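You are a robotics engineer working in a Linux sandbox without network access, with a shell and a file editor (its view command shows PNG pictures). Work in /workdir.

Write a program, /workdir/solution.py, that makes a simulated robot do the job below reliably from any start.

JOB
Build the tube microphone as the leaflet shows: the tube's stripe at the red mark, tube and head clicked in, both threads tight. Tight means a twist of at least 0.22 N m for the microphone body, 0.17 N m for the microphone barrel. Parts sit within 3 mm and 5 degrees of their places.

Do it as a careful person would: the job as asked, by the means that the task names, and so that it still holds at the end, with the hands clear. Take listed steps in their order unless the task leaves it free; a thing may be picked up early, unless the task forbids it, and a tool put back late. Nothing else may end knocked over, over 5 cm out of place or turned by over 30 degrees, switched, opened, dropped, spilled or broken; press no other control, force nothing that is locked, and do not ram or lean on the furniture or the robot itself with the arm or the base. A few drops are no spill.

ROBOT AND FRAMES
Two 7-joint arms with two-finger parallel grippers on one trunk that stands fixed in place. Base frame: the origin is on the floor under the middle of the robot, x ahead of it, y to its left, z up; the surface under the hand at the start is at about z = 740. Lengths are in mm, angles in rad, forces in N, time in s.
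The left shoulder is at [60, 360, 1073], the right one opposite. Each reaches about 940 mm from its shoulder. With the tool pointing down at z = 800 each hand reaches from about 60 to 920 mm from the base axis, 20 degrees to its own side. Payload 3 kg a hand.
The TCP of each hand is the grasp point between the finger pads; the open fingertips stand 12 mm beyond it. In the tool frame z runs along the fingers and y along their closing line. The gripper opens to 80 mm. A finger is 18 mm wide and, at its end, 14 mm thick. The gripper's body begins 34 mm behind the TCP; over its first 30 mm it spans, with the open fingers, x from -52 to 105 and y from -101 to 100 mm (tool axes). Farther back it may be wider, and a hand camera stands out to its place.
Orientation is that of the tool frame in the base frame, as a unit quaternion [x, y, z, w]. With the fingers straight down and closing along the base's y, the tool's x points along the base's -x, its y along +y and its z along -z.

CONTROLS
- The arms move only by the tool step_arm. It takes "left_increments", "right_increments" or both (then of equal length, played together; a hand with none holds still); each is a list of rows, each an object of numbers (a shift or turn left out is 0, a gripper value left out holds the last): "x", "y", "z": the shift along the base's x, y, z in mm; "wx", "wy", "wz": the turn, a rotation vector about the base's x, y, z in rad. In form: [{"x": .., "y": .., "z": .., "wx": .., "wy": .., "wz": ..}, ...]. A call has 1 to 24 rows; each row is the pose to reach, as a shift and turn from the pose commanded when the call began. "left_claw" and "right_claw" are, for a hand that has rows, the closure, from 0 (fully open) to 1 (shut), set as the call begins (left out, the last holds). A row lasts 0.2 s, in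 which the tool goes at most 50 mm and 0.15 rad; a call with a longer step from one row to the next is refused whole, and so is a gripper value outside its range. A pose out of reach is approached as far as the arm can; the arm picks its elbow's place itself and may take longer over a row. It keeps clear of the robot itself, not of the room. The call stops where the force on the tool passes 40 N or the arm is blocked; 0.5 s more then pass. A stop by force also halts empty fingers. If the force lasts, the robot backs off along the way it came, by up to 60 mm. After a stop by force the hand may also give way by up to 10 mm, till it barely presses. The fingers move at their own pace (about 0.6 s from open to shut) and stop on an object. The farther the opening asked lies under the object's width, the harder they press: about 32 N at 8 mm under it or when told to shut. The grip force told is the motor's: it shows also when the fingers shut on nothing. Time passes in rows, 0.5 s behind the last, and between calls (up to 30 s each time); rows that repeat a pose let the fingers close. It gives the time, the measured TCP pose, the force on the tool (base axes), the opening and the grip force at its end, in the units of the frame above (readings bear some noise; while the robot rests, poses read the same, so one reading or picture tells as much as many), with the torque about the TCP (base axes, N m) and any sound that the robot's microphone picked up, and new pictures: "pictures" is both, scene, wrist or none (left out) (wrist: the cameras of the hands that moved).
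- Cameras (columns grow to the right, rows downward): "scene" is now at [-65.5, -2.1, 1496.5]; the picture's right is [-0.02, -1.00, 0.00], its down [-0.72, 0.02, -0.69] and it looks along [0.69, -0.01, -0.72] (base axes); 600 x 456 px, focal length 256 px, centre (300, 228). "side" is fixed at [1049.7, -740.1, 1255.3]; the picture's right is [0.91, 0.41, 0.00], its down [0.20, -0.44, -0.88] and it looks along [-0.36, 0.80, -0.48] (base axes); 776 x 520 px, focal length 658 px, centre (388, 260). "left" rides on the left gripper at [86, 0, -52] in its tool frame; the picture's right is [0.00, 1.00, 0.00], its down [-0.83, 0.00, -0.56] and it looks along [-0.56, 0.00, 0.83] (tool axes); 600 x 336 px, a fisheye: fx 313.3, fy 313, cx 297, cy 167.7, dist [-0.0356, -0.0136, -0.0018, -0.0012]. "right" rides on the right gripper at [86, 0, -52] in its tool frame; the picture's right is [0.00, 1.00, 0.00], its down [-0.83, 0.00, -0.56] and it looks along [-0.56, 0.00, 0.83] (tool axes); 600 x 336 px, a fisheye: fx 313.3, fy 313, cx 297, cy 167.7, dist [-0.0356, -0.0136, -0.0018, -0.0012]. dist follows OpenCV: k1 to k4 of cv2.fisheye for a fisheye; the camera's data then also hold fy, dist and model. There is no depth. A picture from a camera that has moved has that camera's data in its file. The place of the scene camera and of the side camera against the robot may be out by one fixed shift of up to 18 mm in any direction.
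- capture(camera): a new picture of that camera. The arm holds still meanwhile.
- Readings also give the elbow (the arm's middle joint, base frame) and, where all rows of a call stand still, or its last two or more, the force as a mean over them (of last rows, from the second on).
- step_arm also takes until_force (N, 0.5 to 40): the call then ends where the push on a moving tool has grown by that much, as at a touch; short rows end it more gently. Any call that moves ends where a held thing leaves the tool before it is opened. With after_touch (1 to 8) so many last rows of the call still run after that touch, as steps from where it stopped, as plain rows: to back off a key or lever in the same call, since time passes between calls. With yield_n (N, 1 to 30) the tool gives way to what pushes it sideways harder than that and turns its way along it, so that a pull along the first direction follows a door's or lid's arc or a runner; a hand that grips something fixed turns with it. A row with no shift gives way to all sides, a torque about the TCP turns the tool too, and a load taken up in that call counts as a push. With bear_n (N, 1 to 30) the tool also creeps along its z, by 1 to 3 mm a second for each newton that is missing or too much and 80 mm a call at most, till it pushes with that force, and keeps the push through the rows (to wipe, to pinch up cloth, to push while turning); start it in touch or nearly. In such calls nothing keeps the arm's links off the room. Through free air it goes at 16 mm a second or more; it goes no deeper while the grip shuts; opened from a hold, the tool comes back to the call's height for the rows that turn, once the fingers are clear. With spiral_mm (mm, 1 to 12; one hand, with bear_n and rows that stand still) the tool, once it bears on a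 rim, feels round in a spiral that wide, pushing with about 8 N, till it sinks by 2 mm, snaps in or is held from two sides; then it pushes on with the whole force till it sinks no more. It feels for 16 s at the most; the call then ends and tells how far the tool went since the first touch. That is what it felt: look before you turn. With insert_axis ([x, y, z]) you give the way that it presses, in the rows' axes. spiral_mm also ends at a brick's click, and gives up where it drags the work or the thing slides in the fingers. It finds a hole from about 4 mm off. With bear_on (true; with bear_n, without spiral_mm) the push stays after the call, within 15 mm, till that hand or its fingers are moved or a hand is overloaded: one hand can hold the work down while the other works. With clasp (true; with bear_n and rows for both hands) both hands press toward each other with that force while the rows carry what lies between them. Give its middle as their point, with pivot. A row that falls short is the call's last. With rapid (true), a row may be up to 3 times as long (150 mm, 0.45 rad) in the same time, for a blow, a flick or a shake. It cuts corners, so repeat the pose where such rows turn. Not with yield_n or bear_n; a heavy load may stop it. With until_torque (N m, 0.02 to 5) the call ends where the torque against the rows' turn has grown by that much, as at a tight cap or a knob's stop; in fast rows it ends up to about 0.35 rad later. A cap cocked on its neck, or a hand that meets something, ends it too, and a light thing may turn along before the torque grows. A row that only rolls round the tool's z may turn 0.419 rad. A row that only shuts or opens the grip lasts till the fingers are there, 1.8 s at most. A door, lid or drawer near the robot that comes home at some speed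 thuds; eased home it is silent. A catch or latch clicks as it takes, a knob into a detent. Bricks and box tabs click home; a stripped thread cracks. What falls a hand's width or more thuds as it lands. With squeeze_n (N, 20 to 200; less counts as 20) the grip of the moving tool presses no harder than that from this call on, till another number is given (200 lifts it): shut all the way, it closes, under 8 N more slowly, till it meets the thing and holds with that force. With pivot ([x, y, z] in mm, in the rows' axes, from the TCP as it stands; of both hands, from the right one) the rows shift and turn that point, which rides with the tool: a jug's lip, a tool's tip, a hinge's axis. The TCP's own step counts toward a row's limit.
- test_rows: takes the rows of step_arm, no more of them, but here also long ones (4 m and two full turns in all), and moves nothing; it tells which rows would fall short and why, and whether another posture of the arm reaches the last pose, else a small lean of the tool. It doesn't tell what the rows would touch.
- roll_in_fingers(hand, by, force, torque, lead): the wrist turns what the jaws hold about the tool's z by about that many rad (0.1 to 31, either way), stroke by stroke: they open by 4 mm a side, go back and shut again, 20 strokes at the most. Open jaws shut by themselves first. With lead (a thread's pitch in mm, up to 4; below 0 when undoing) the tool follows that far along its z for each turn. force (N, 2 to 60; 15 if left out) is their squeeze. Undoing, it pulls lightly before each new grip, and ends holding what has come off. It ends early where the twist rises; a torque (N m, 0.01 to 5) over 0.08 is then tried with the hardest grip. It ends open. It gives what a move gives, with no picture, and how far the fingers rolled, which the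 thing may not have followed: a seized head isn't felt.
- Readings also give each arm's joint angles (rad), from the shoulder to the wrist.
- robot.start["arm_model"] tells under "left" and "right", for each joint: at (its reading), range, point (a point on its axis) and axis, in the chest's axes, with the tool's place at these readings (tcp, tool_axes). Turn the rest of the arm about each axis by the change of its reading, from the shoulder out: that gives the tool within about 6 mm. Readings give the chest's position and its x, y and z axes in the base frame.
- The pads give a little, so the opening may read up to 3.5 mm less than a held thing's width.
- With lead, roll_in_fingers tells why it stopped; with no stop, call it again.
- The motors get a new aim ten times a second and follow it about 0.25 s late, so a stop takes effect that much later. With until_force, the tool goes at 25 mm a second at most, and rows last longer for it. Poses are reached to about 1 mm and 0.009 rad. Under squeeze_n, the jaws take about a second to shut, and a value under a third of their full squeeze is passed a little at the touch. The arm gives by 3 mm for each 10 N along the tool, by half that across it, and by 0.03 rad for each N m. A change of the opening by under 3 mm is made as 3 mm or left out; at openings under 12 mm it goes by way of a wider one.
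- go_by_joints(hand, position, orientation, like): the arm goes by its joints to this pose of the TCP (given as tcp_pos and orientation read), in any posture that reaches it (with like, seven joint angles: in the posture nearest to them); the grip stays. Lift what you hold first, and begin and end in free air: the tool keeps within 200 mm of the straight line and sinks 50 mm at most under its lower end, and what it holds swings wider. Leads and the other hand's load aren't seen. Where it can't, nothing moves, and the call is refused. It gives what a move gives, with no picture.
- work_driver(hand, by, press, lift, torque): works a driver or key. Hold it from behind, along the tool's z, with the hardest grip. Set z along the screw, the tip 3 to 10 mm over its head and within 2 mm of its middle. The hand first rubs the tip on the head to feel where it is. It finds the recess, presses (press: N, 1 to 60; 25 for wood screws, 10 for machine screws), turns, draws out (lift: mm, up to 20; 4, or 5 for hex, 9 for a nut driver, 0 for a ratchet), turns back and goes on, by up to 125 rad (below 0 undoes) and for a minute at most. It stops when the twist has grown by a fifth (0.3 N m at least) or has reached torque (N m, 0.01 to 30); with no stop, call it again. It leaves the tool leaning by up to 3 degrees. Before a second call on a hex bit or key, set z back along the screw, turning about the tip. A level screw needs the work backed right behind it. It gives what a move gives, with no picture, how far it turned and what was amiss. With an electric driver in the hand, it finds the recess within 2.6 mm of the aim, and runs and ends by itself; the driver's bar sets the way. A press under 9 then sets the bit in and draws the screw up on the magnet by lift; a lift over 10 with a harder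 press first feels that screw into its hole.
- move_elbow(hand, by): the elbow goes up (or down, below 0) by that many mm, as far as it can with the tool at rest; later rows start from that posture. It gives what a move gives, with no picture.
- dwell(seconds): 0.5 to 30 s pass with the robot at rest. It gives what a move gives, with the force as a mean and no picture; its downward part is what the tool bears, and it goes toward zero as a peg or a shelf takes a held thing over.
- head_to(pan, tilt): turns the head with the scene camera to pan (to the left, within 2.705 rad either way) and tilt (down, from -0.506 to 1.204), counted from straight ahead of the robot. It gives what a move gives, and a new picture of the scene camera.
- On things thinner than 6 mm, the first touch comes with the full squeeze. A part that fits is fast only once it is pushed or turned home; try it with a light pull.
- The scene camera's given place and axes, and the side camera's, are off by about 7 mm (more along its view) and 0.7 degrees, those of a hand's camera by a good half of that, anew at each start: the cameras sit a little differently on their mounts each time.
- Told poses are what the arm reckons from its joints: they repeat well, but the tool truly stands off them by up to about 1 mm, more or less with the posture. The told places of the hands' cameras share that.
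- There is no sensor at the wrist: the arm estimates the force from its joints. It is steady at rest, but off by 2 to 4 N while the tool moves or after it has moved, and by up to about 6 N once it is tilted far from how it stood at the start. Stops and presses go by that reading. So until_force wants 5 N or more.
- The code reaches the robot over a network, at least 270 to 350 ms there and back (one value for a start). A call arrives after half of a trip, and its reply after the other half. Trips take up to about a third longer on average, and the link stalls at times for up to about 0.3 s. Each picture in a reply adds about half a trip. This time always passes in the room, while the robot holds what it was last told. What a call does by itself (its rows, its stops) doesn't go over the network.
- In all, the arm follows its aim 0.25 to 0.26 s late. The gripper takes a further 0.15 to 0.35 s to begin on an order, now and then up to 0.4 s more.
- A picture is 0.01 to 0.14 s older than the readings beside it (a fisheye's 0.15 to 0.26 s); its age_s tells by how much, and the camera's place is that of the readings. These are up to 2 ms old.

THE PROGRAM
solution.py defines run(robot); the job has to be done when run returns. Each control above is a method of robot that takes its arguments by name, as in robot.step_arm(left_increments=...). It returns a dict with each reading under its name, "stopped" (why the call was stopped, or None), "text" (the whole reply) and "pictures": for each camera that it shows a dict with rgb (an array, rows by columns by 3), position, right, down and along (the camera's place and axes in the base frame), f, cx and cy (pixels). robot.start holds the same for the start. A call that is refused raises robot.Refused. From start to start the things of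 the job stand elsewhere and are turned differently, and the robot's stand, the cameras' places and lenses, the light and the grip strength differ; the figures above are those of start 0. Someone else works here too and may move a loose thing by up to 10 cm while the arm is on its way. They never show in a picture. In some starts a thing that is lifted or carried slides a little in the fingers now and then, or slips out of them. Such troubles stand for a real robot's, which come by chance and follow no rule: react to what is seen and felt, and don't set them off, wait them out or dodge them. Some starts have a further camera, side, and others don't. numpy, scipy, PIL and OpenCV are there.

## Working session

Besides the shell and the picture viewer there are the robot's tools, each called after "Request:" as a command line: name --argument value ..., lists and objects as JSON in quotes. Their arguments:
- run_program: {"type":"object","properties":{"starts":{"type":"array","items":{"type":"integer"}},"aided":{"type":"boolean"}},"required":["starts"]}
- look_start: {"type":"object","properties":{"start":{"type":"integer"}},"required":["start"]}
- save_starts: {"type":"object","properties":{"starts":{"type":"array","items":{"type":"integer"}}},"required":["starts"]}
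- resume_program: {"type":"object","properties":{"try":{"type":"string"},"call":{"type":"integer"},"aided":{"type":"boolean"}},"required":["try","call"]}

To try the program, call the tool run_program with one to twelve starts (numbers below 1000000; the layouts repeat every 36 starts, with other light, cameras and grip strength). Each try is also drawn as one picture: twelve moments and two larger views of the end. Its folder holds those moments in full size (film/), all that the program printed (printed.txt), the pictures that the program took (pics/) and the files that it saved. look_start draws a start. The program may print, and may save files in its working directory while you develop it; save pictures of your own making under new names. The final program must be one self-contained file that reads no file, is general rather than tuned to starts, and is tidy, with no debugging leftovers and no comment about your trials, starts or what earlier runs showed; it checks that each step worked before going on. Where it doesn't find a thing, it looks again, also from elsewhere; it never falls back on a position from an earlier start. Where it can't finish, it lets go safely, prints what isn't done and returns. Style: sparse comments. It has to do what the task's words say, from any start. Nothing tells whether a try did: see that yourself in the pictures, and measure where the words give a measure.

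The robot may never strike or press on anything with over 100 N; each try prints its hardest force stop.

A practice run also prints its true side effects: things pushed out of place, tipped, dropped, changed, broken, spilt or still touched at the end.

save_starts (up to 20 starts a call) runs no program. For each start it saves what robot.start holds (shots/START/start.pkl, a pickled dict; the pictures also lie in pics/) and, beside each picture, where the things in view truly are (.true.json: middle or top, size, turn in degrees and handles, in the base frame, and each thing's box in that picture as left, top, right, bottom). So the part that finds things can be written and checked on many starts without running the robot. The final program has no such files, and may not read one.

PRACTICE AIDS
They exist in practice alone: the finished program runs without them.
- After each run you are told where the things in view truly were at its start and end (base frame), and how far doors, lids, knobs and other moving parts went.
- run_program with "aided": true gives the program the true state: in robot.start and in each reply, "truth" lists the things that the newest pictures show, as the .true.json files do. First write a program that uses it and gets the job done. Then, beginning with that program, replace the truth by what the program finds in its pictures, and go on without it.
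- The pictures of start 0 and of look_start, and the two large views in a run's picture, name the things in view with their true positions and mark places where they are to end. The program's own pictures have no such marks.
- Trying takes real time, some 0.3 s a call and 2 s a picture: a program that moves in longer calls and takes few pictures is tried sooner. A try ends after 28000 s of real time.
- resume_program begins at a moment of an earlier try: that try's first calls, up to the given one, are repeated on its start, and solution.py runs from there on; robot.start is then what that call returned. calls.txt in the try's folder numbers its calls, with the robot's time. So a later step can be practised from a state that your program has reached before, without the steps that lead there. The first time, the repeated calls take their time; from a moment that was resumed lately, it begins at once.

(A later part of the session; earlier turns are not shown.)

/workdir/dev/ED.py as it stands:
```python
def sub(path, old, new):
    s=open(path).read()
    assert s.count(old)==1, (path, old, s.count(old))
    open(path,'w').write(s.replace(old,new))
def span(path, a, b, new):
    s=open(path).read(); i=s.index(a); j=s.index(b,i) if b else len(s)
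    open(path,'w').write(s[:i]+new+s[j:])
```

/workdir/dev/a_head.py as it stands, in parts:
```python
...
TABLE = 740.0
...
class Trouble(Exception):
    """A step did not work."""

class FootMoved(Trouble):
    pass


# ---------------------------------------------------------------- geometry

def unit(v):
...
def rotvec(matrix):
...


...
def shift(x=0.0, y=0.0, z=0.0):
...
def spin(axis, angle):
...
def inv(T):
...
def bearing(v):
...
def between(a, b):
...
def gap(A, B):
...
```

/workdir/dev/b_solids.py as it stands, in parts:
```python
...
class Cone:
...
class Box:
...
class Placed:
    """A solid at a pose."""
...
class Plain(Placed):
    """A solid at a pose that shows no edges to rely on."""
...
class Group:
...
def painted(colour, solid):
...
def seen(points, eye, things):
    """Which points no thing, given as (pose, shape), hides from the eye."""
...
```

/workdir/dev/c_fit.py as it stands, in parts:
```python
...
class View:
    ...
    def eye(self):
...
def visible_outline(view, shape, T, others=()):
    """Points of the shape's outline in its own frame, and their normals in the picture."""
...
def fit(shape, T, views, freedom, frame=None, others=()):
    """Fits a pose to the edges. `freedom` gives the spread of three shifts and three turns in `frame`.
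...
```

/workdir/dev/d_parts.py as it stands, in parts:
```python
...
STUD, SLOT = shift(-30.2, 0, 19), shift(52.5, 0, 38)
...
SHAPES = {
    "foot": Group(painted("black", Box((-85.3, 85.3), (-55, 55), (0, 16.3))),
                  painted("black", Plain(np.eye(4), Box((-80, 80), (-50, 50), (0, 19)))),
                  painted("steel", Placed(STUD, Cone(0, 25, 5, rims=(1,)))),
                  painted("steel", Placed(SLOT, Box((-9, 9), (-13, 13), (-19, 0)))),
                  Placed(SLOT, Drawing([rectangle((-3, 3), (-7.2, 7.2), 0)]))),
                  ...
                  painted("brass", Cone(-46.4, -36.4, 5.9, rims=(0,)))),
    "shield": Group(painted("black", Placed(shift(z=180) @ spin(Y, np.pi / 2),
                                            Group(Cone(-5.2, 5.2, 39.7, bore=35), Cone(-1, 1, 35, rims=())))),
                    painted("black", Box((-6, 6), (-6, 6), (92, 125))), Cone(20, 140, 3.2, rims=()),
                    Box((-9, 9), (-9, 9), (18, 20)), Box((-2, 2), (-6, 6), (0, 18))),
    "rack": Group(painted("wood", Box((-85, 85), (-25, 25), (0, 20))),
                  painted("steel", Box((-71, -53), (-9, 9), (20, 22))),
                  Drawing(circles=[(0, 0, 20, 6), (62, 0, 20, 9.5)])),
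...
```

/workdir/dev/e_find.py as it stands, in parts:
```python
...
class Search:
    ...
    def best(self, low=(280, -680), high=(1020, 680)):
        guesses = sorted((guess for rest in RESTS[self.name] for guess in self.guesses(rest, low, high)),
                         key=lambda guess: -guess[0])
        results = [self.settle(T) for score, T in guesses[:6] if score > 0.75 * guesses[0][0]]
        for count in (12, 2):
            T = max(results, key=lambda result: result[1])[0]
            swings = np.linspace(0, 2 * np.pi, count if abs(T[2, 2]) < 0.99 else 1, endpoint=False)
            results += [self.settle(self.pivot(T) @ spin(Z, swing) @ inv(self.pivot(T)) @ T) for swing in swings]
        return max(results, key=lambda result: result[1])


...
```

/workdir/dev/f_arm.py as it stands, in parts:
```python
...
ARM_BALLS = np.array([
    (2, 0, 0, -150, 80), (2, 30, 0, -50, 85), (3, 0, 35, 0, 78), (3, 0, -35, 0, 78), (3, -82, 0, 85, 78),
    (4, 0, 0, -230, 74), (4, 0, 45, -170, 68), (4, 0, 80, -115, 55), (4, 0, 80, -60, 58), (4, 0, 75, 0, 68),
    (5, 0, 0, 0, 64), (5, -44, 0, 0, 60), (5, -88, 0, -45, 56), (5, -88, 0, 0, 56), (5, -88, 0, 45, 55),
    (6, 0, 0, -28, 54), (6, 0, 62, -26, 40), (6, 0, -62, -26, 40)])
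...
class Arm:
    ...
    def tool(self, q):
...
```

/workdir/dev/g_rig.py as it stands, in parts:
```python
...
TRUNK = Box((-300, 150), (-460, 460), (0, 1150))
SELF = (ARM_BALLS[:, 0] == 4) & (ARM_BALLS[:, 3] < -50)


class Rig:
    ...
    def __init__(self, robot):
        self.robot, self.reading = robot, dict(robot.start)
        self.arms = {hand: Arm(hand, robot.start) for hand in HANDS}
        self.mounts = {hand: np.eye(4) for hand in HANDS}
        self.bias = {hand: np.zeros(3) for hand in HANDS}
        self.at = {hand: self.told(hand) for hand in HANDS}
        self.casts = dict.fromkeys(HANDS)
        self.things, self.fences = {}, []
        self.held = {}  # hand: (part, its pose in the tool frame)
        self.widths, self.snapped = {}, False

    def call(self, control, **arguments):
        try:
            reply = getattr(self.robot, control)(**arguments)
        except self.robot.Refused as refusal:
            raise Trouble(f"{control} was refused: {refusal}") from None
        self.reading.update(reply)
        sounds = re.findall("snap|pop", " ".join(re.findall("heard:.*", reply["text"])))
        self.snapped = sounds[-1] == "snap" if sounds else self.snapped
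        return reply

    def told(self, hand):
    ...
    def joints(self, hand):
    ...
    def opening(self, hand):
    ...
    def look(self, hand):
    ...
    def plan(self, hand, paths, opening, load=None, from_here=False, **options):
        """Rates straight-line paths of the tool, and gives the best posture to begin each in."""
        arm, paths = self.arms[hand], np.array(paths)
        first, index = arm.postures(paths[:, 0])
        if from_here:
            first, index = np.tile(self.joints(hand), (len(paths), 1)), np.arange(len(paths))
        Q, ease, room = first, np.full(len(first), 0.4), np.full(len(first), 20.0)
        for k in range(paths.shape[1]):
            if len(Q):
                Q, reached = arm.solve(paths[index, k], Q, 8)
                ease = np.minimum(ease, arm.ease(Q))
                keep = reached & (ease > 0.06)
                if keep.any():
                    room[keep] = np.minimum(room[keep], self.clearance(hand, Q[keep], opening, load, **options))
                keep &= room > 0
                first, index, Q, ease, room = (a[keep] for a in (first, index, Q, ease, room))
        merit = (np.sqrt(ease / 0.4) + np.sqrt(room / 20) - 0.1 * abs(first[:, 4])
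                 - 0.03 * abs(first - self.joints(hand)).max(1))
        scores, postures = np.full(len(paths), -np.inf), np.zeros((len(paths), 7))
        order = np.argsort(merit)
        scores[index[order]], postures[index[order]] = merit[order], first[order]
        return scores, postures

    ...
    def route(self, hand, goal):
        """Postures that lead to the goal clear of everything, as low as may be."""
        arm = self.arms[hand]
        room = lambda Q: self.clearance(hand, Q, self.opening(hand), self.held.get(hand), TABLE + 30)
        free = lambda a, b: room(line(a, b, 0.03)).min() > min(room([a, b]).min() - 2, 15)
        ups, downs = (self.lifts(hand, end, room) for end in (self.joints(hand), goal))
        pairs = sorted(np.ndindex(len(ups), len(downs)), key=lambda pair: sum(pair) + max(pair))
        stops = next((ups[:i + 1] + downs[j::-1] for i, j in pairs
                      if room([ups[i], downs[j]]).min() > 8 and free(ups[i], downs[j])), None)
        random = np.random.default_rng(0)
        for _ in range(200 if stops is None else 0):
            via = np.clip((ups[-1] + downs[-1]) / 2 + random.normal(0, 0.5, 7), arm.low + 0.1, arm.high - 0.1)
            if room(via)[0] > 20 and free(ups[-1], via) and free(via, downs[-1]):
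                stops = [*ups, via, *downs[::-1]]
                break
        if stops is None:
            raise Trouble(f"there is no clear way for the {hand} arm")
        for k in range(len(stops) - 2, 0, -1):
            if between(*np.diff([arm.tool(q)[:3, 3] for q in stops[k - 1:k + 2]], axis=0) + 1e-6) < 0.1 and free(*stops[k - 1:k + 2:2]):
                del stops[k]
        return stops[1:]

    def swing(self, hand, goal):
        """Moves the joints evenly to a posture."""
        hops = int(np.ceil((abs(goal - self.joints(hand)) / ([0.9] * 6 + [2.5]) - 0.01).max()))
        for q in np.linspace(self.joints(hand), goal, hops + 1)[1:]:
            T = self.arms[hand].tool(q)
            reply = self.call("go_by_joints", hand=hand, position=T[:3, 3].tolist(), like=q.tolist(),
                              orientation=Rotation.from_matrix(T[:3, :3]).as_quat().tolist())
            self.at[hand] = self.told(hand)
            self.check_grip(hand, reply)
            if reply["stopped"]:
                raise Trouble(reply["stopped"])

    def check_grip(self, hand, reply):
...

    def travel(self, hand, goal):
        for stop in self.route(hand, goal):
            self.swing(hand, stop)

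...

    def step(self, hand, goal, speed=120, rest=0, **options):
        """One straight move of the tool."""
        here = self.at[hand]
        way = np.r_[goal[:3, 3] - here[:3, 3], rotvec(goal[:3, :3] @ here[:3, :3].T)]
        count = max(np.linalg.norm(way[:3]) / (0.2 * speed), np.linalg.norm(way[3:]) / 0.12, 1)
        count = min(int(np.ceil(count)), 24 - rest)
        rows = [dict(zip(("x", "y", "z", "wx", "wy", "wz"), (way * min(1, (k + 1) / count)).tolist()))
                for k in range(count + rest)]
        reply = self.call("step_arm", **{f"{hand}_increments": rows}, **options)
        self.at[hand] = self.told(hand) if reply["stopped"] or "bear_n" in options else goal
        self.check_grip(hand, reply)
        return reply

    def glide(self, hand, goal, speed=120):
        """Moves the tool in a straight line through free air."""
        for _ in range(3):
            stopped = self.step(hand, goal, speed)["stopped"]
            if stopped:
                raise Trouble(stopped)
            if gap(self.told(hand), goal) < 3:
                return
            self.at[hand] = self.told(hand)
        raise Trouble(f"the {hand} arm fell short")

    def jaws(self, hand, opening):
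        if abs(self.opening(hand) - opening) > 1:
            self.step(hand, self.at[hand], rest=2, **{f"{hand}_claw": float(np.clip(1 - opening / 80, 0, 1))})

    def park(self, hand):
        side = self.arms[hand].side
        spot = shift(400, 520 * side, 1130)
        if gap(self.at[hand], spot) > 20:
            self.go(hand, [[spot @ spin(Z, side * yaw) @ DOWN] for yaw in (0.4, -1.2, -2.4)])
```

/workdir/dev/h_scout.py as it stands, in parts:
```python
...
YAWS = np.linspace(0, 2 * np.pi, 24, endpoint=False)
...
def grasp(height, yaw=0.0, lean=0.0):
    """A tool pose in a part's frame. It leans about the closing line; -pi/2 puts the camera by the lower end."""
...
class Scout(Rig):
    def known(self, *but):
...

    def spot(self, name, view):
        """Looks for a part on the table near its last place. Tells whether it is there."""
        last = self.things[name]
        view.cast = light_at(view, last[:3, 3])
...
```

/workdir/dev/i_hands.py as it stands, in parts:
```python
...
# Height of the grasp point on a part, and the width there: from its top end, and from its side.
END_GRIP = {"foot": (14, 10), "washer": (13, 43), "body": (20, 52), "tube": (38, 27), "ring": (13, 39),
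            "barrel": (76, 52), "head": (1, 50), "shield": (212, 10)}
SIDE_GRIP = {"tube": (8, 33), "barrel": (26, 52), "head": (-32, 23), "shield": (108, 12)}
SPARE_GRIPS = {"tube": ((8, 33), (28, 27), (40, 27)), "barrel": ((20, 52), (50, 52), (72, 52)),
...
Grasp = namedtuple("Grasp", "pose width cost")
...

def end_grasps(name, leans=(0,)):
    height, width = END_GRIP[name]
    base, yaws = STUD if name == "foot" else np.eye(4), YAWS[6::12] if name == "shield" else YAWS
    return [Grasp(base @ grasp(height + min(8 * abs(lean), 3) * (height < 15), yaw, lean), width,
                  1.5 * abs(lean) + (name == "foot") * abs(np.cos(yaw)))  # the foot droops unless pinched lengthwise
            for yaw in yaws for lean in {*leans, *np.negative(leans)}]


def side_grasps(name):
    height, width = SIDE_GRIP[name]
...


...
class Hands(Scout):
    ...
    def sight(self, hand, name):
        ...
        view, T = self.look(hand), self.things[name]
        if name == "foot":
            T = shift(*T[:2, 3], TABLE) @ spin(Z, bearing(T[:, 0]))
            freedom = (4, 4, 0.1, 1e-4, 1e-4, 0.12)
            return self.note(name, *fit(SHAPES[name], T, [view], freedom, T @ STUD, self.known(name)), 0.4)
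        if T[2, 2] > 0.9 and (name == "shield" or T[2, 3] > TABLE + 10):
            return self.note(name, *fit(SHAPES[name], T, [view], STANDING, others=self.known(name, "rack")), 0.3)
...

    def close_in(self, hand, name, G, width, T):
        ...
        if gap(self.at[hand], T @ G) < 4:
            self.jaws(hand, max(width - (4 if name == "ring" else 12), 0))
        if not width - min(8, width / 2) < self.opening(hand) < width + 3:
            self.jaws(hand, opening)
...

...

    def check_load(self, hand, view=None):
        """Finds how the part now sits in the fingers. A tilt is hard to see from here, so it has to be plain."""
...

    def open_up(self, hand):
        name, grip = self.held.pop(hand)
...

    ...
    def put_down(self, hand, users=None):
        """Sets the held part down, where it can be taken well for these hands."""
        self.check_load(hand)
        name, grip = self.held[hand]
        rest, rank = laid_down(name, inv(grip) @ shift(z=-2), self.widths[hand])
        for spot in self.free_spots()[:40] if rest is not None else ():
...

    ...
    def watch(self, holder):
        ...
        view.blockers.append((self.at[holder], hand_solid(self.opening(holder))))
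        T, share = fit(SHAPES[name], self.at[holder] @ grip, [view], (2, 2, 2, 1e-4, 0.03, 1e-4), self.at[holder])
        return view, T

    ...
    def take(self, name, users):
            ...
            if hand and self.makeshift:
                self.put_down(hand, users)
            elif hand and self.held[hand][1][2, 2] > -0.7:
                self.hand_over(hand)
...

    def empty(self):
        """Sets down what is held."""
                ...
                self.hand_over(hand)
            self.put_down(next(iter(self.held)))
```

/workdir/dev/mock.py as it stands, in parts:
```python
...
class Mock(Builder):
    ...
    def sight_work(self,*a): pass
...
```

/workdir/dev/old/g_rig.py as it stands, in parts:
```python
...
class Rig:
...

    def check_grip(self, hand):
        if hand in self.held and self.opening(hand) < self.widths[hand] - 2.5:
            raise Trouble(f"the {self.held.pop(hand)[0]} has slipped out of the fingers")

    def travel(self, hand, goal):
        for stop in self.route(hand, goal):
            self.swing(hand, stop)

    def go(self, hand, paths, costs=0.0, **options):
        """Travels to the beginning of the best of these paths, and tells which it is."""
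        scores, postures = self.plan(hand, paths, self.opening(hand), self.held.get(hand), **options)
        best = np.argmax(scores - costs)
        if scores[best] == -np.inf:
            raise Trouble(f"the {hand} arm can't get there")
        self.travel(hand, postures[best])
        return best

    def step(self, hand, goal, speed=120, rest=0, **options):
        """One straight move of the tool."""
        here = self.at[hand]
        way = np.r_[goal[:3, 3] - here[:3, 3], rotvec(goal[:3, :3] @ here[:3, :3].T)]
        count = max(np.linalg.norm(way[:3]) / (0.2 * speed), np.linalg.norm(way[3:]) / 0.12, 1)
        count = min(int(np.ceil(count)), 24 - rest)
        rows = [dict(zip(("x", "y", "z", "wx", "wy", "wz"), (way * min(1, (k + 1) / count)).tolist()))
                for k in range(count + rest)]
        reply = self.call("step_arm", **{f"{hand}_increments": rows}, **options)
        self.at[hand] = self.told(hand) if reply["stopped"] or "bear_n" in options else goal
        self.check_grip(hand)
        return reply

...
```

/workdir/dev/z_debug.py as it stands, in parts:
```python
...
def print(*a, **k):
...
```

View /tmp/a.png

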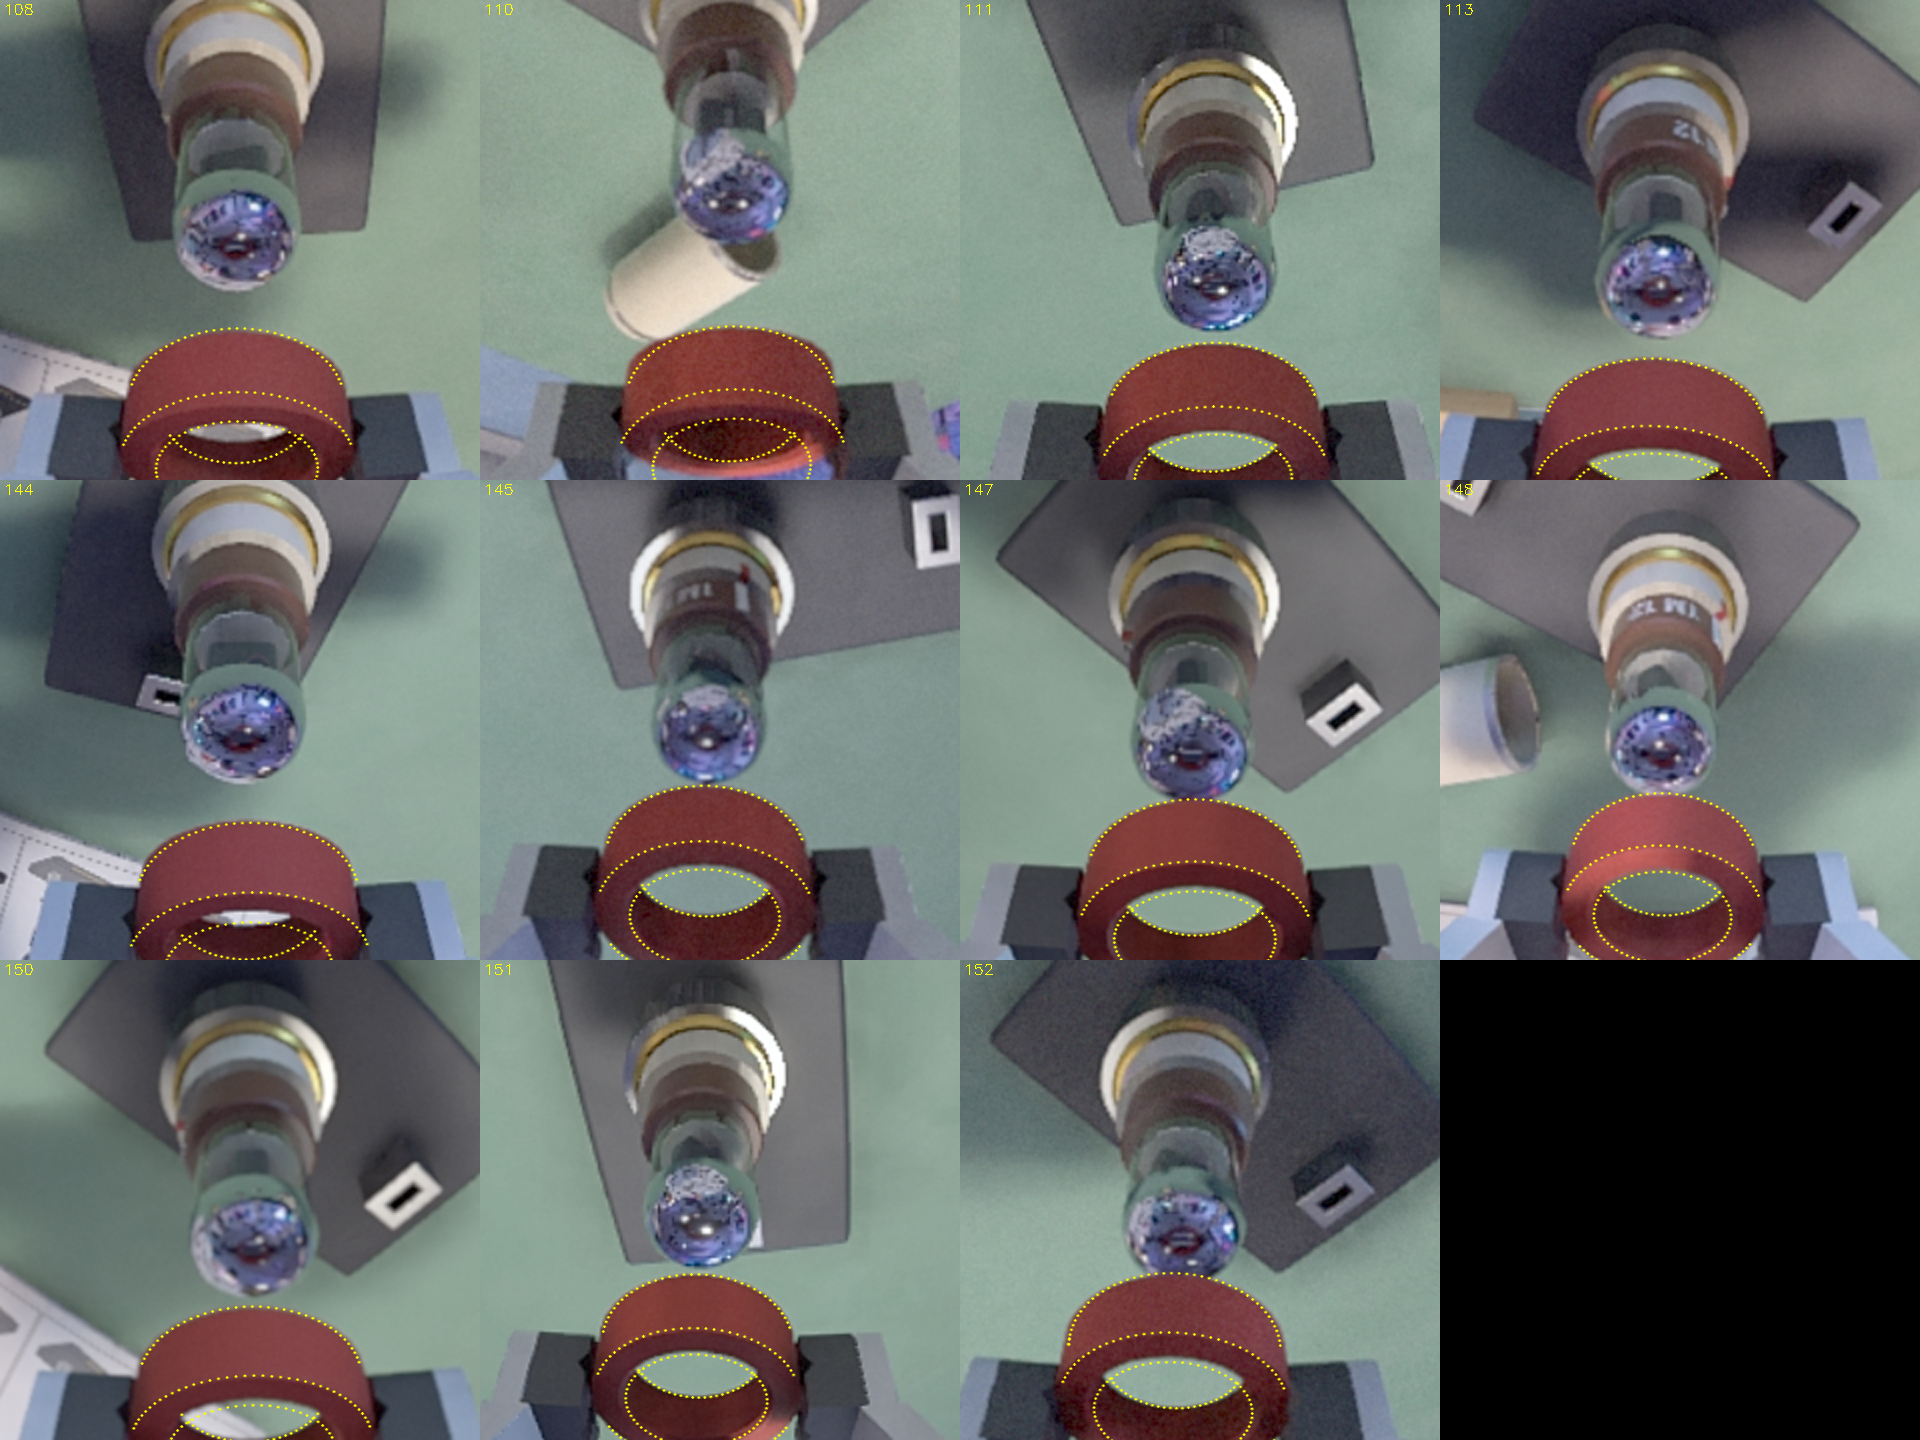

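```bash
cd /workdir/dev; mkdir -p old2; cp [a-z]_*.py old2/; python3 - <<'E'
from ED import *
sub('a_head.py','''class FootMoved(Trouble):
    pass
''','''class Refusal(Trouble):
    """The robot did not accept a call."""


class FootMoved(Trouble):
    """The foot is not where it was last seen."""
''')
# ---- parts
span('d_parts.py','''    "shield": Group(''','''    "rack": Group(''','''    "shield": Group(painted("black", Placed(shift(z=180) @ spin(Y, np.pi / 2),
                                            Group(Cone(-4.9, 4.9, 40, bore=35), Cone(-1, 1, 35, rims=())))),
                    painted("black", Box((-6.3, 6.3), (-6.3, 6.3), (85, 123))), Cone(19.5, 140, 3.6, rims=()),
                    Box((-9, 9), (-11.2, 11.2), (18, 19.5)), Plain(np.eye(4), Box((-2, 2), (-6, 6), (0, 18)))),
''')
sub('d_parts.py','Box((-71, -53), (-9, 9), (20, 22))','Box((-71, -53), (-11.2, 11.2), (20, 21.5))')
# ---- rig
sub('g_rig.py','''        self.widths, self.snapped = {}, False
''','''        self.widths, self.snapped = {}, False
        self.random, self.whim = np.random.default_rng(0), 0.0  # whim makes a second try differ from the first
''')
sub('g_rig.py','raise Trouble(f"{control} was refused','raise Refusal(f"{control} was refused')
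sub('g_rig.py','''                 - 0.03 * abs(first - self.joints(hand)).max(1))
''','''                 - 0.03 * abs(first - self.joints(hand)).max(1) + self.random.uniform(0, self.whim, len(first)))
''')
sub('g_rig.py','''        random = np.random.default_rng(0)
        for _ in range(200 if stops is None else 0):
            via = np.clip((ups[-1] + downs[-1]) / 2 + random.normal''','''        for _ in range(200 if stops is None else 0):
            via = np.clip((ups[-1] + downs[-1]) / 2 + self.random.normal''')
span('g_rig.py','    def swing(self','    def travel(self','''    def check_grip(self, hand):
        slack = self.reading[f"{hand}_finger_force"] < 0.5
        if hand in self.held and (slack or self.opening(hand) < self.widths[hand] - 4):
            raise Trouble(f"the {self.held.pop(hand)[0]} has slipped out of the fingers")

    def hop(self, hand, q, splits=2):
        T = self.arms[hand].tool(q)
        try:
            stopped = self.call("go_by_joints", hand=hand, position=T[:3, 3].tolist(), like=q.tolist(),
                                orientation=Rotation.from_matrix(T[:3, :3]).as_quat().tolist())["stopped"]
        except Refusal:
            if not splits:
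                return self.glide(hand, T)
            self.hop(hand, (self.joints(hand) + q) / 2, splits - 1)
            return self.hop(hand, q, splits - 1)
        self.at[hand] = self.told(hand)
        self.check_grip(hand)
        if splits and LET_SLIP in str(stopped):
            self.hop(hand, q, splits - 1)
        elif stopped:
            raise Trouble(stopped)

    def swing(self, hand, goal):
        """Moves the joints evenly to a posture."""
        hops = int(np.ceil((abs(goal - self.joints(hand)) / ([0.9] * 6 + [2.5]) - 0.01).max()))
        for q in np.linspace(self.joints(hand), goal, hops + 1)[1:]:
            self.hop(hand, q)

''')
span('g_rig.py','    def step(self','    def park(self','''    def step(self, hand, goal, speed=120, rest=0, **options):
        """One straight move of the tool. Tells why it was stopped, if it was."""
        for _ in range(3):
            here = self.at[hand]
            way = np.r_[goal[:3, 3] - here[:3, 3], rotvec(goal[:3, :3] @ here[:3, :3].T)]
            count = max(np.linalg.norm(way[:3]) / (0.2 * speed), np.linalg.norm(way[3:]) / 0.12, 1)
            count = min(int(np.ceil(count)), 24 - rest)
            rows = [dict(zip(("x", "y", "z", "wx", "wy", "wz"), (way * min(1, (k + 1) / count)).tolist()))
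                    for k in range(count + rest)]
            stopped = self.call("step_arm", **{f"{hand}_increments": rows}, **options)["stopped"]
            self.at[hand] = self.told(hand) if stopped or "bear_n" in options else goal
            self.check_grip(hand)
            if LET_SLIP not in str(stopped):
                break
        return stopped

    def glide(self, hand, goal, speed=120):
        """Moves the tool in a straight line through free air."""
        for _ in range(3):
            stopped = self.step(hand, goal, speed)
            if stopped:
                raise Trouble(stopped)
            if gap(self.told(hand), goal) < 3:
                return
            self.at[hand] = self.told(hand)
        raise Trouble(f"the {hand} arm fell short")

    def jaws(self, hand, opening, squeeze=200):
        if abs(self.opening(hand) - opening) > 1:
            claw = {f"{hand}_claw": float(np.clip(1 - opening / 80, 0, 1))}
            self.step(hand, self.at[hand], rest=2, squeeze_n=squeeze, **claw)

''')
sub('g_rig.py','''SELF = (ARM_BALLS[:, 0] == 4) & (ARM_BALLS[:, 3] < -50)
''','''SELF = (ARM_BALLS[:, 0] == 4) & (ARM_BALLS[:, 3] < -50)
LET_SLIP = "left the tool"  # a move also ends with these words when the part has only stirred in the fingers
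''')
sub('g_rig.py','''        self.things, self.fences = {}, []
''','''        self.things, self.built, self.fences = {}, ["foot"], []
''')
E
grep -h "left the tool" ../runs/02*/log.txt | cut -c1-330 | head -5; grep -h "tube damper ring\|close_in\|claw': 0.5[0-9]" ../runs/022_start14[45]/log.txt | cut -c1-250 | head; grep -n "PRINT" ../runs/022_start151/log.txt | cut -c1-200
```

```text
[275] t688 step_arm right [0. 0. 0. 0. 0. 0.] {'right_claw': 0.56} -> [498.1  57.8 754.6] F [1.3 1.7 2.2] M [-0.16 -0.04 -0.04] w 35.2 2.8  stopped in row 3 (right hand): the held thing left the tool; 
[237] t568 step_arm left [0. 0. 0. 0. 0. 0.] {'left_claw': 0.56} -> [819.   36.3 755.3] F [ 0.2 -2.4 -0.2] M [0.49 0.13 0.17] w 34.5 3.8  stopped in row 2 (left hand): the held thing left the tool; 
[335] t825 go_by_joints left  {} -> [685.  106.1 819.7] F [-0.4 -2.6 -0.2] M [ 0.56  0.19 -0.05] w 11.0 0.1 stopped (left hand): the held thing left the tool; 
[335] PRINT Trouble with the head: stopped (left hand): the held thing left the tool; the commanded pose is now the measured one.
[43] t123 step_arm right [-53.48  19.64  -0.     0.     0.    -0.52] {} -> [ 748.1 -223.7  811.2] F [ 0.4  0.7 -0.1] M [ 0.07  0.02 -0.08] w 0.0 26.5  stopped in row 5 (right hand): the held thing left the tool; 
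[288] t680 step_arm right [0. 0. 0. 0. 0. 0.] {'right_claw': 0.56} -> [497.2  57.7 754.4] F [-0.6 -0.4  1.5] M [ 0.03 -0.25  0.18] w 34.5 3.1  stopped in row 3 (right hand): the held thing left the tool; 
[382] t928 step_arm left [0. 0. 0. 0. 0. 0.] {'left_claw': 0.53} -> [536.7 231.4 764.8] F [-0.6 -1.2  3.1] M [0.04 0.01 0.2 ] w 44.4 22.9 
[397] t957 step_arm right [0. 0. 0. 0. 0. 0.] {'right_claw': 0.51} -> [ 399.9 -520.4 1129.8] F [-1.4 -1.2 -0.9] M [ 0.1  -0.24  0.  ] w 39.3 0.0 
[425] t1002 step_arm left [0. 0. 0. 0. 0. 0.] {'left_claw': 0.53} -> [ 629.9 -197.7  856.3] F [-0.8  0.4  1.7] M [-0.09  0.14  0.07] w 47.8 27.9 
[353] t759 step_arm left [0. 0. 0. 0. 0. 0.] {'left_claw': 0.56} -> [492.6 207.  753.3] F [-0.3  0.   1.5] M [-0.15  0.02  0.2 ] w 35.5 1.9 
[538] t1193 step_arm left [0. 0. 0. 0. 0. 0.] {'left_claw': 0.51} -> [709.8 -26.9 935.5] F [-0.2  0.7  0.1] M [-0.24  0.16  0.36] w 38.9 0.0 
[566] t1237 step_arm right [0. 0. 0. 0. 0. 0.] {'right_claw': 0.53} -> [ 629.7 -200.   859.4] F [ 1.9  1.6 -1.1] M [ 0.01  0.3  -0.1 ] w 49.2 45.2 
305:[190] PRINT Trouble with the barrel: the barrel isn't where it was.
595:[403] PRINT Trouble with the shield: the shield doesn't go on.
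618:[414] PRINT Trouble with the shield: the shield doesn't go on.
641:[425] PRINT Trouble with the shield: the shield doesn't go on.
678:[450] PRINT Trouble with the shield: the shield doesn't go on.
701:[461] PRINT Trouble with the shield: the shield doesn't go on.
724:[472] PRINT Trouble with the shield: the shield doesn't go on.
747:[483] PRINT Trouble with the shield: the shield doesn't go on.
770:[494] PRINT Trouble with the shield: the shield doesn't go on.
771:[494] PRINT Stopped: the shield couldn't be put in place.
798:[513] PRINT Stopped: there is no room to set the shield down.
799:[513] PRINT Not fitted: shield.
800:[513] PRINT calls 513 real 1653
```

```bash
cd /workdir/dev; python3 - <<'E'
from ED import *
# ---- scout
sub('h_scout.py','''    def spot(self, name, view):''','''    def sight_work(self, view, others=(), pivot=STUD):
        """Moves the foot, and what is built on it, to where the picture shows them."""
        foot, others = self.things["foot"], [*others, *self.known(*self.built)]
        work = Group(*[Placed(inv(foot) @ self.things[name], solid) for name in self.built for solid in SHAPES[name].solids])
        frame = shift(*foot[:2, 3], TABLE) @ spin(Z, bearing(foot[:, 0])) @ pivot
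        settle = lambda yaw, *freedom: fit(work, frame @ spin(Z, yaw) @ inv(pivot), [view], freedom, frame, others)
        T, share = settle(0, 3, 3, 0.3, 1e-4, 1e-4, 0.02)
        if share < 0.55:
            other = max((settle(yaw, 5, 5, 0.3, 1e-4, 1e-4, 0.12) for yaw in YAWS), key=second)
            T, share = other if other[1] > share + 0.1 else (T, share)
        if share < 0.35:
            raise FootMoved("the foot isn't where it was")
        for name in self.built:
            self.things[name] = T @ inv(foot) @ self.things[name]

    def spot(self, name, view):''')
sub('a_head.py','''# ---------------------------------------------------------------- geometry
''','''def second(pair):
    return pair[1]


# ---------------------------------------------------------------- geometry
''')
s=open('e_find.py').read().replace('key=lambda result: result[1]','key=second'); open('e_find.py','w').write(s)
# ---- hands
f='i_hands.py'
sub(f,'''END_GRIP = {"foot": (14, 10), "washer": (13, 43), "body": (20, 52), "tube": (38, 27), "ring": (13, 39),
            "barrel": (76, 52), "head": (1, 50), "shield": (212, 10)}''','''END_GRIP = {"washer": (13, 43), "body": (20, 52), "tube": (38, 27), "ring": (13, 39), "barrel": (76, 52),
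            "head": (1, 50), "shield": (212, 10)}''')
sub(f,'"shield": (108, 12)}','"shield": (104, 12.6)}')
span(f,'def end_grasps','def side_grasps','''def end_grasps(name, leans=(0,)):
    height, width = END_GRIP[name]
    return [Grasp(grasp(height + min(8 * abs(lean), 3) * (height < 15), yaw, lean), width, 1.5 * abs(lean))
            for yaw in (YAWS[6::12] if name == "shield" else YAWS) for lean in {*leans, *np.negative(leans)}]


''')
span(f,'''        if name == "foot":
            T = shift(*T''','''        if T[2, 2] > 0.9 and (name == "shield"''','''        if name == "foot":
            self.sight_work(view)
            return True
''')
sub(f,'''            self.jaws(hand, max(width - (4 if name == "ring" else 12), 0))
        if not width - min(8, width / 2) < self.opening(hand) < width + 3:''','''            self.jaws(hand, max(width - (5.5 if name == "ring" else 12), 0))
        if not width - min(8, width / 2) < self.opening(hand) < width + 3 or self.slack(hand):''')
sub('g_rig.py','''    def check_grip(self, hand):
        slack = self.reading[f"{hand}_finger_force"] < 0.5
        if hand in self.held and (slack or self''','''    def slack(self, hand):
        return self.reading[f"{hand}_finger_force"] < 0.5

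    def check_grip(self, hand):
        if hand in self.held and (self.slack(hand) or self''')
span(f,'    def check_load','    def open_up','''    def has_swung(self, hand, view):
        """Finds where the part now sits in the fingers. A swing is hard to see from here, so it has to be plain."""
        name, grip = self.held[hand]
        if name == "ring":  # squeezed out of its shape
            return False
        settle = lambda swing, *freedom: fit(SHAPES[name], view.tool @ spin(Y, swing) @ grip, [view], freedom, view.tool)
        fits = [settle(0, 3, 0.2, 3, 1e-4, 1e-4, 1e-4)]
        if fits[0][1] < 0.75 and name != "washer":
            fits += [settle(swing, 4, 0.3, 4, 1e-4, 0.08, 1e-4) for swing in np.linspace(-1.2, 1.2, 13)]
        sizes = np.array([len(visible_outline(view, SHAPES[name], T)[0]) for T, _ in fits])
        merits = sizes * [1.5 * share - 0.5 for _, share in fits] / max(sizes[0], np.median(sizes), 1)
        swung = np.array([between(T[:3, 2], fits[0][0][:3, 2]) > 0.14 for T, _ in fits])
        best = np.argmax(merits - 0.2 * swung)
        self.held[hand] = name, inv(view.tool) @ fits[best * swung[best]][0]
        return swung[best]

    def check_load(self, hand):
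        """A picture of the held part, which has to sit as it was taken."""
        view = self.look(hand)
        if self.has_swung(hand, view):
            self.makeshift = True
            raise Trouble(f"the {self.held[hand][0]} has swung in the fingers")
        return view

''')
sub(f,'''        self.check_load(hand)
        name, grip = self.held[hand]
        rest, rank''','''        self.has_swung(hand, self.look(hand))
        name, grip = self.held[hand]
        rest, rank''')
sub(f,'(2, 2, 2, 1e-4, 0.03, 1e-4), self.at[holder])','(2, 2, 2, 1e-4, 0.05, 1e-4), self.at[holder])')
sub(f,'''                self.put_down(hand, users)
            elif''','''                self.empty(users)
            elif''')
sub(f,'''    def empty(self):''','''    def empty(self, users=None):''')
sub(f,'''            self.put_down(next(iter(self.held)))''','''            self.put_down(next(iter(self.held)), users)''')
E
python3 - <<'E'
import pickle,glob,numpy as np
for f in glob.glob('/tmp/load*.pkl')+glob.glob('/tmp/*ld*.pkl'): print(f)
E
ls /tmp/*.pkl | head -30
```

```text
/tmp/fail11shield.pkl
/tmp/fail5shield.pkl
/tmp/fail30shield.pkl
/tmp/fail1shield.pkl
/tmp/F.pkl
/tmp/bench.pkl
/tmp/fail10head.pkl
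/tmp/fail11body.pkl
/tmp/fail11shield.pkl
/tmp/fail12head.pkl
/tmp/fail15head.pkl
/tmp/fail1shield.pkl
/tmp/fail21tube.pkl
/tmp/fail22head.pkl
/tmp/fail22tube.pkl
/tmp/fail24ring.pkl
/tmp/fail25head.pkl
/tmp/fail2body.pkl
/tmp/fail30head.pkl
/tmp/fail30shield.pkl
/tmp/fail4head.pkl
/tmp/fail5body.pkl
/tmp/fail5head.pkl
/tmp/fail5shield.pkl
/tmp/l1.pkl
/tmp/l2.pkl
/tmp/poses2.pkl
```

```bash
cd /workdir/dev; for s in 144 145 147 153; do echo == $s; awk '/CHECKPOINT foot/,/DONE foot/' ../runs/022_start$s/log.txt | grep -E "foot_move|PRINT|fit foot" | sed -E 's/ +/ /g' | cut -c1-170 | head -24; done
```

```text
== 144
[30] foot_move [775.75 28.71 740. ] hd -165 tilt 0 -> [680. -20. 740.] hd -150 tilt 0 left 0.38
[33] fit foot sight 0.62 at [774.85 28.1 739.98] moved [ 1.03 0.35 -0.02] [0. 0. 0.02]
[36] fit foot sight 0.72 at [774.58 27.37 739.96] moved [ 0.45 0.63 -0.04] [ 0. -0. -0.03]
[48] fit foot sight 0.23 at [682.51 -5.58 739.99] moved [-6.92 -9.34 -0.01] [ 0. 0. -17.33]
[48] PRINT Trouble with the foot: the foot isn't where it was set down.
[100] foot_move None
== 145
[29] foot_move [752.01 7.96 740. ] hd -158 tilt 0 -> [680. 0. 740.] hd 150 tilt 0 left 0.38
[32] fit foot sight 0.71 at [752.03 8.06 739.97] moved [-0.06 -0.09 -0.03] [ 0. 0. -0.1]
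[35] fit foot sight 0.13 at [752.73 14.65 740. ] moved [-3.09 -5.87 0. ] [ 0. -0. -16.23]
[35] PRINT Trouble with the foot: the foot isn't where it was.
[87] foot_move [831.88 0.4 740. ] hd -159 tilt 0 -> [680. 0. 740.] hd 150 tilt 0 left 1.46
[90] fit foot sight 0.76 at [830.72 0.1 740.04] moved [ 1.19 -0.13 0.04] [ 0. -0. -0.14]
[93] fit foot sight 0.56 at [830.88 0.08 740.1 ] moved [-0.13 0.08 0.1 ] [0. 0. 0.32]
[105] fit foot sight 0.85 at [685.92 -8.34 740.08] moved [-8.25 7.01 0.08] [ 0. -0. -1.54]
[105] foot_move None
== 147
[26] foot_move [ 851.87 -263.4 740. ] hd 180 tilt 0 -> [ 620. -120. 740.] hd 180 tilt 0 right 1.08
[29] fit foot sight 0.87 at [ 851.85 -263.04 739.98] moved [ 0.02 -0.37 -0.02] [0. 0. 0.2]
[32] fit foot sight 0.79 at [ 851.63 -262.71 740.14] moved [ 0.22 -0.33 0.14] [-0. 0. -0.08]
[44] fit foot sight 0.14 at [ 623.35 -112.07 740. ] moved [-3.96 -7.53 0. ] [ 0. 0. -8.23]
[44] PRINT Trouble with the foot: the foot isn't where it was set down.
[93] foot_move [ 665.57 -143.36 740. ] hd -63 tilt 0 -> [ 600. -120. 740.] hd 0 tilt 0 left 0.00
[99] fit foot sight 0.87 at [ 664.26 -143.25 739.98] moved [-0.68 -1.12 -0.02] [ 0. -0. 0.12]
[102] fit foot sight 0.68 at [ 664.32 -143.3 740.12] moved [0.07 0.03 0.12] [-0. -0. 0.17]
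[114] fit foot sight 0.89 at [ 598.73 -119.7 739.91] moved [-1.27 0.3 -0.09] [ 0. 0. -1.19]
[114] foot_move None
== 153
[29] foot_move [767.29 1.75 740. ] hd -85 tilt 0 -> [680. 20. 740.] hd 150 tilt 0 left 0.00
[33] fit foot sight 0.71 at [767.73 1.1 739.96] moved [ 0.69 0.39 -0.04] [ 0. 0. -0.06]
[36] fit foot sight 0.75 at [767.94 0.9 739.95] moved [ 0.21 0.19 -0.05] [-0. 0. -0.08]
[48] fit foot sight 0.15 at [678.62 16.93 740. ] moved [-0.9 4.22 0. ] [-0. 0. 6.58]
[48] PRINT Trouble with the foot: the foot isn't where it was set down.
[100] foot_move [719.33 -20.38 740. ] hd -66 tilt 0 -> [680. 20. 740.] hd 150 tilt 0 right 0.00
[106] fit foot sight 0.84 at [718.66 -21.34 739.96] moved [ 0.62 -1. -0.04] [0. 0. 0.13]
[109] fit foot sight 0.71 at [717.74 -21.99 740.01] moved [ 0.22 -1.11 0.01] [ 0. -0. 0.16]
[121] fit foot sight 0.20 at [678.21 18.28 740. ] moved [-0.04 0.93 0. ] [ 0. -0. 5.78]
[121] PRINT Trouble with the foot: the foot isn't where it was set down.
[174] foot_move [718.26 -20.92 740. ] hd -66 tilt 0 -> [680. 20. 740.] hd 150 tilt 0 right 0.00
[179] fit foot sight 0.77 at [717.36 -22.19 739.91] moved [ 0.79 -1.34 -0.09] [0. 0. 0.2]
[182] fit foot sight 0.69 at [717.17 -22.35 740.08] moved [ 0.06 -0.24 0.08] [ 0. -0. 0.15]
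[194] fit foot sight 0.18 at [678.43 18.41 740. ] moved [ 0.4 2.28 -0. ] [0. 0. 6.18]
[194] PRINT Trouble with the foot: the foot isn't where it was set down.
[247] foot_move [716.24 -21.97 740. ] hd -71 tilt 0 -> [680. 20. 740.] hd 150 tilt 0 right 0.00
[252] fit foot sight 0.81 at [715.51 -22.61 739.89] moved [ 0.36 -0.9 -0.11] [0. 0. 0.08]
[255] fit foot sight 0.68 at [714.92 -23.16 740.09] moved [ 0.32 -0.75 0.09] [-0. -0. 0.17]
[267] fit foot sight 0.21 at [679.15 18.69 740. ] moved [-0.21 2.01 -0. ] [ 0. -0. 4.68]
[267] PRINT Trouble with the foot: the foot isn't where it was set down.
[320] foot_move [713.71 -23.63 740. ] hd -75 tilt 0 -> [680. 20. 740.] hd 150 tilt 0 right 0.00
[325] fit foot sight 0.76 at [712.87 -24.24 739.91] moved [ 0.37 -0.97 -0.09] [0. 0. 0.13]
[328] fit foot sight 0.73 at [712.32 -24.77 740.05] moved [ 0.36 -0.67 0.05] [ 0. -0. 0.02]
[340] fit foot sight 0.16 at [679.21 18.83 740. ] moved [-0.04 1.85 -0. ] [ 0. -0. 5.]
```

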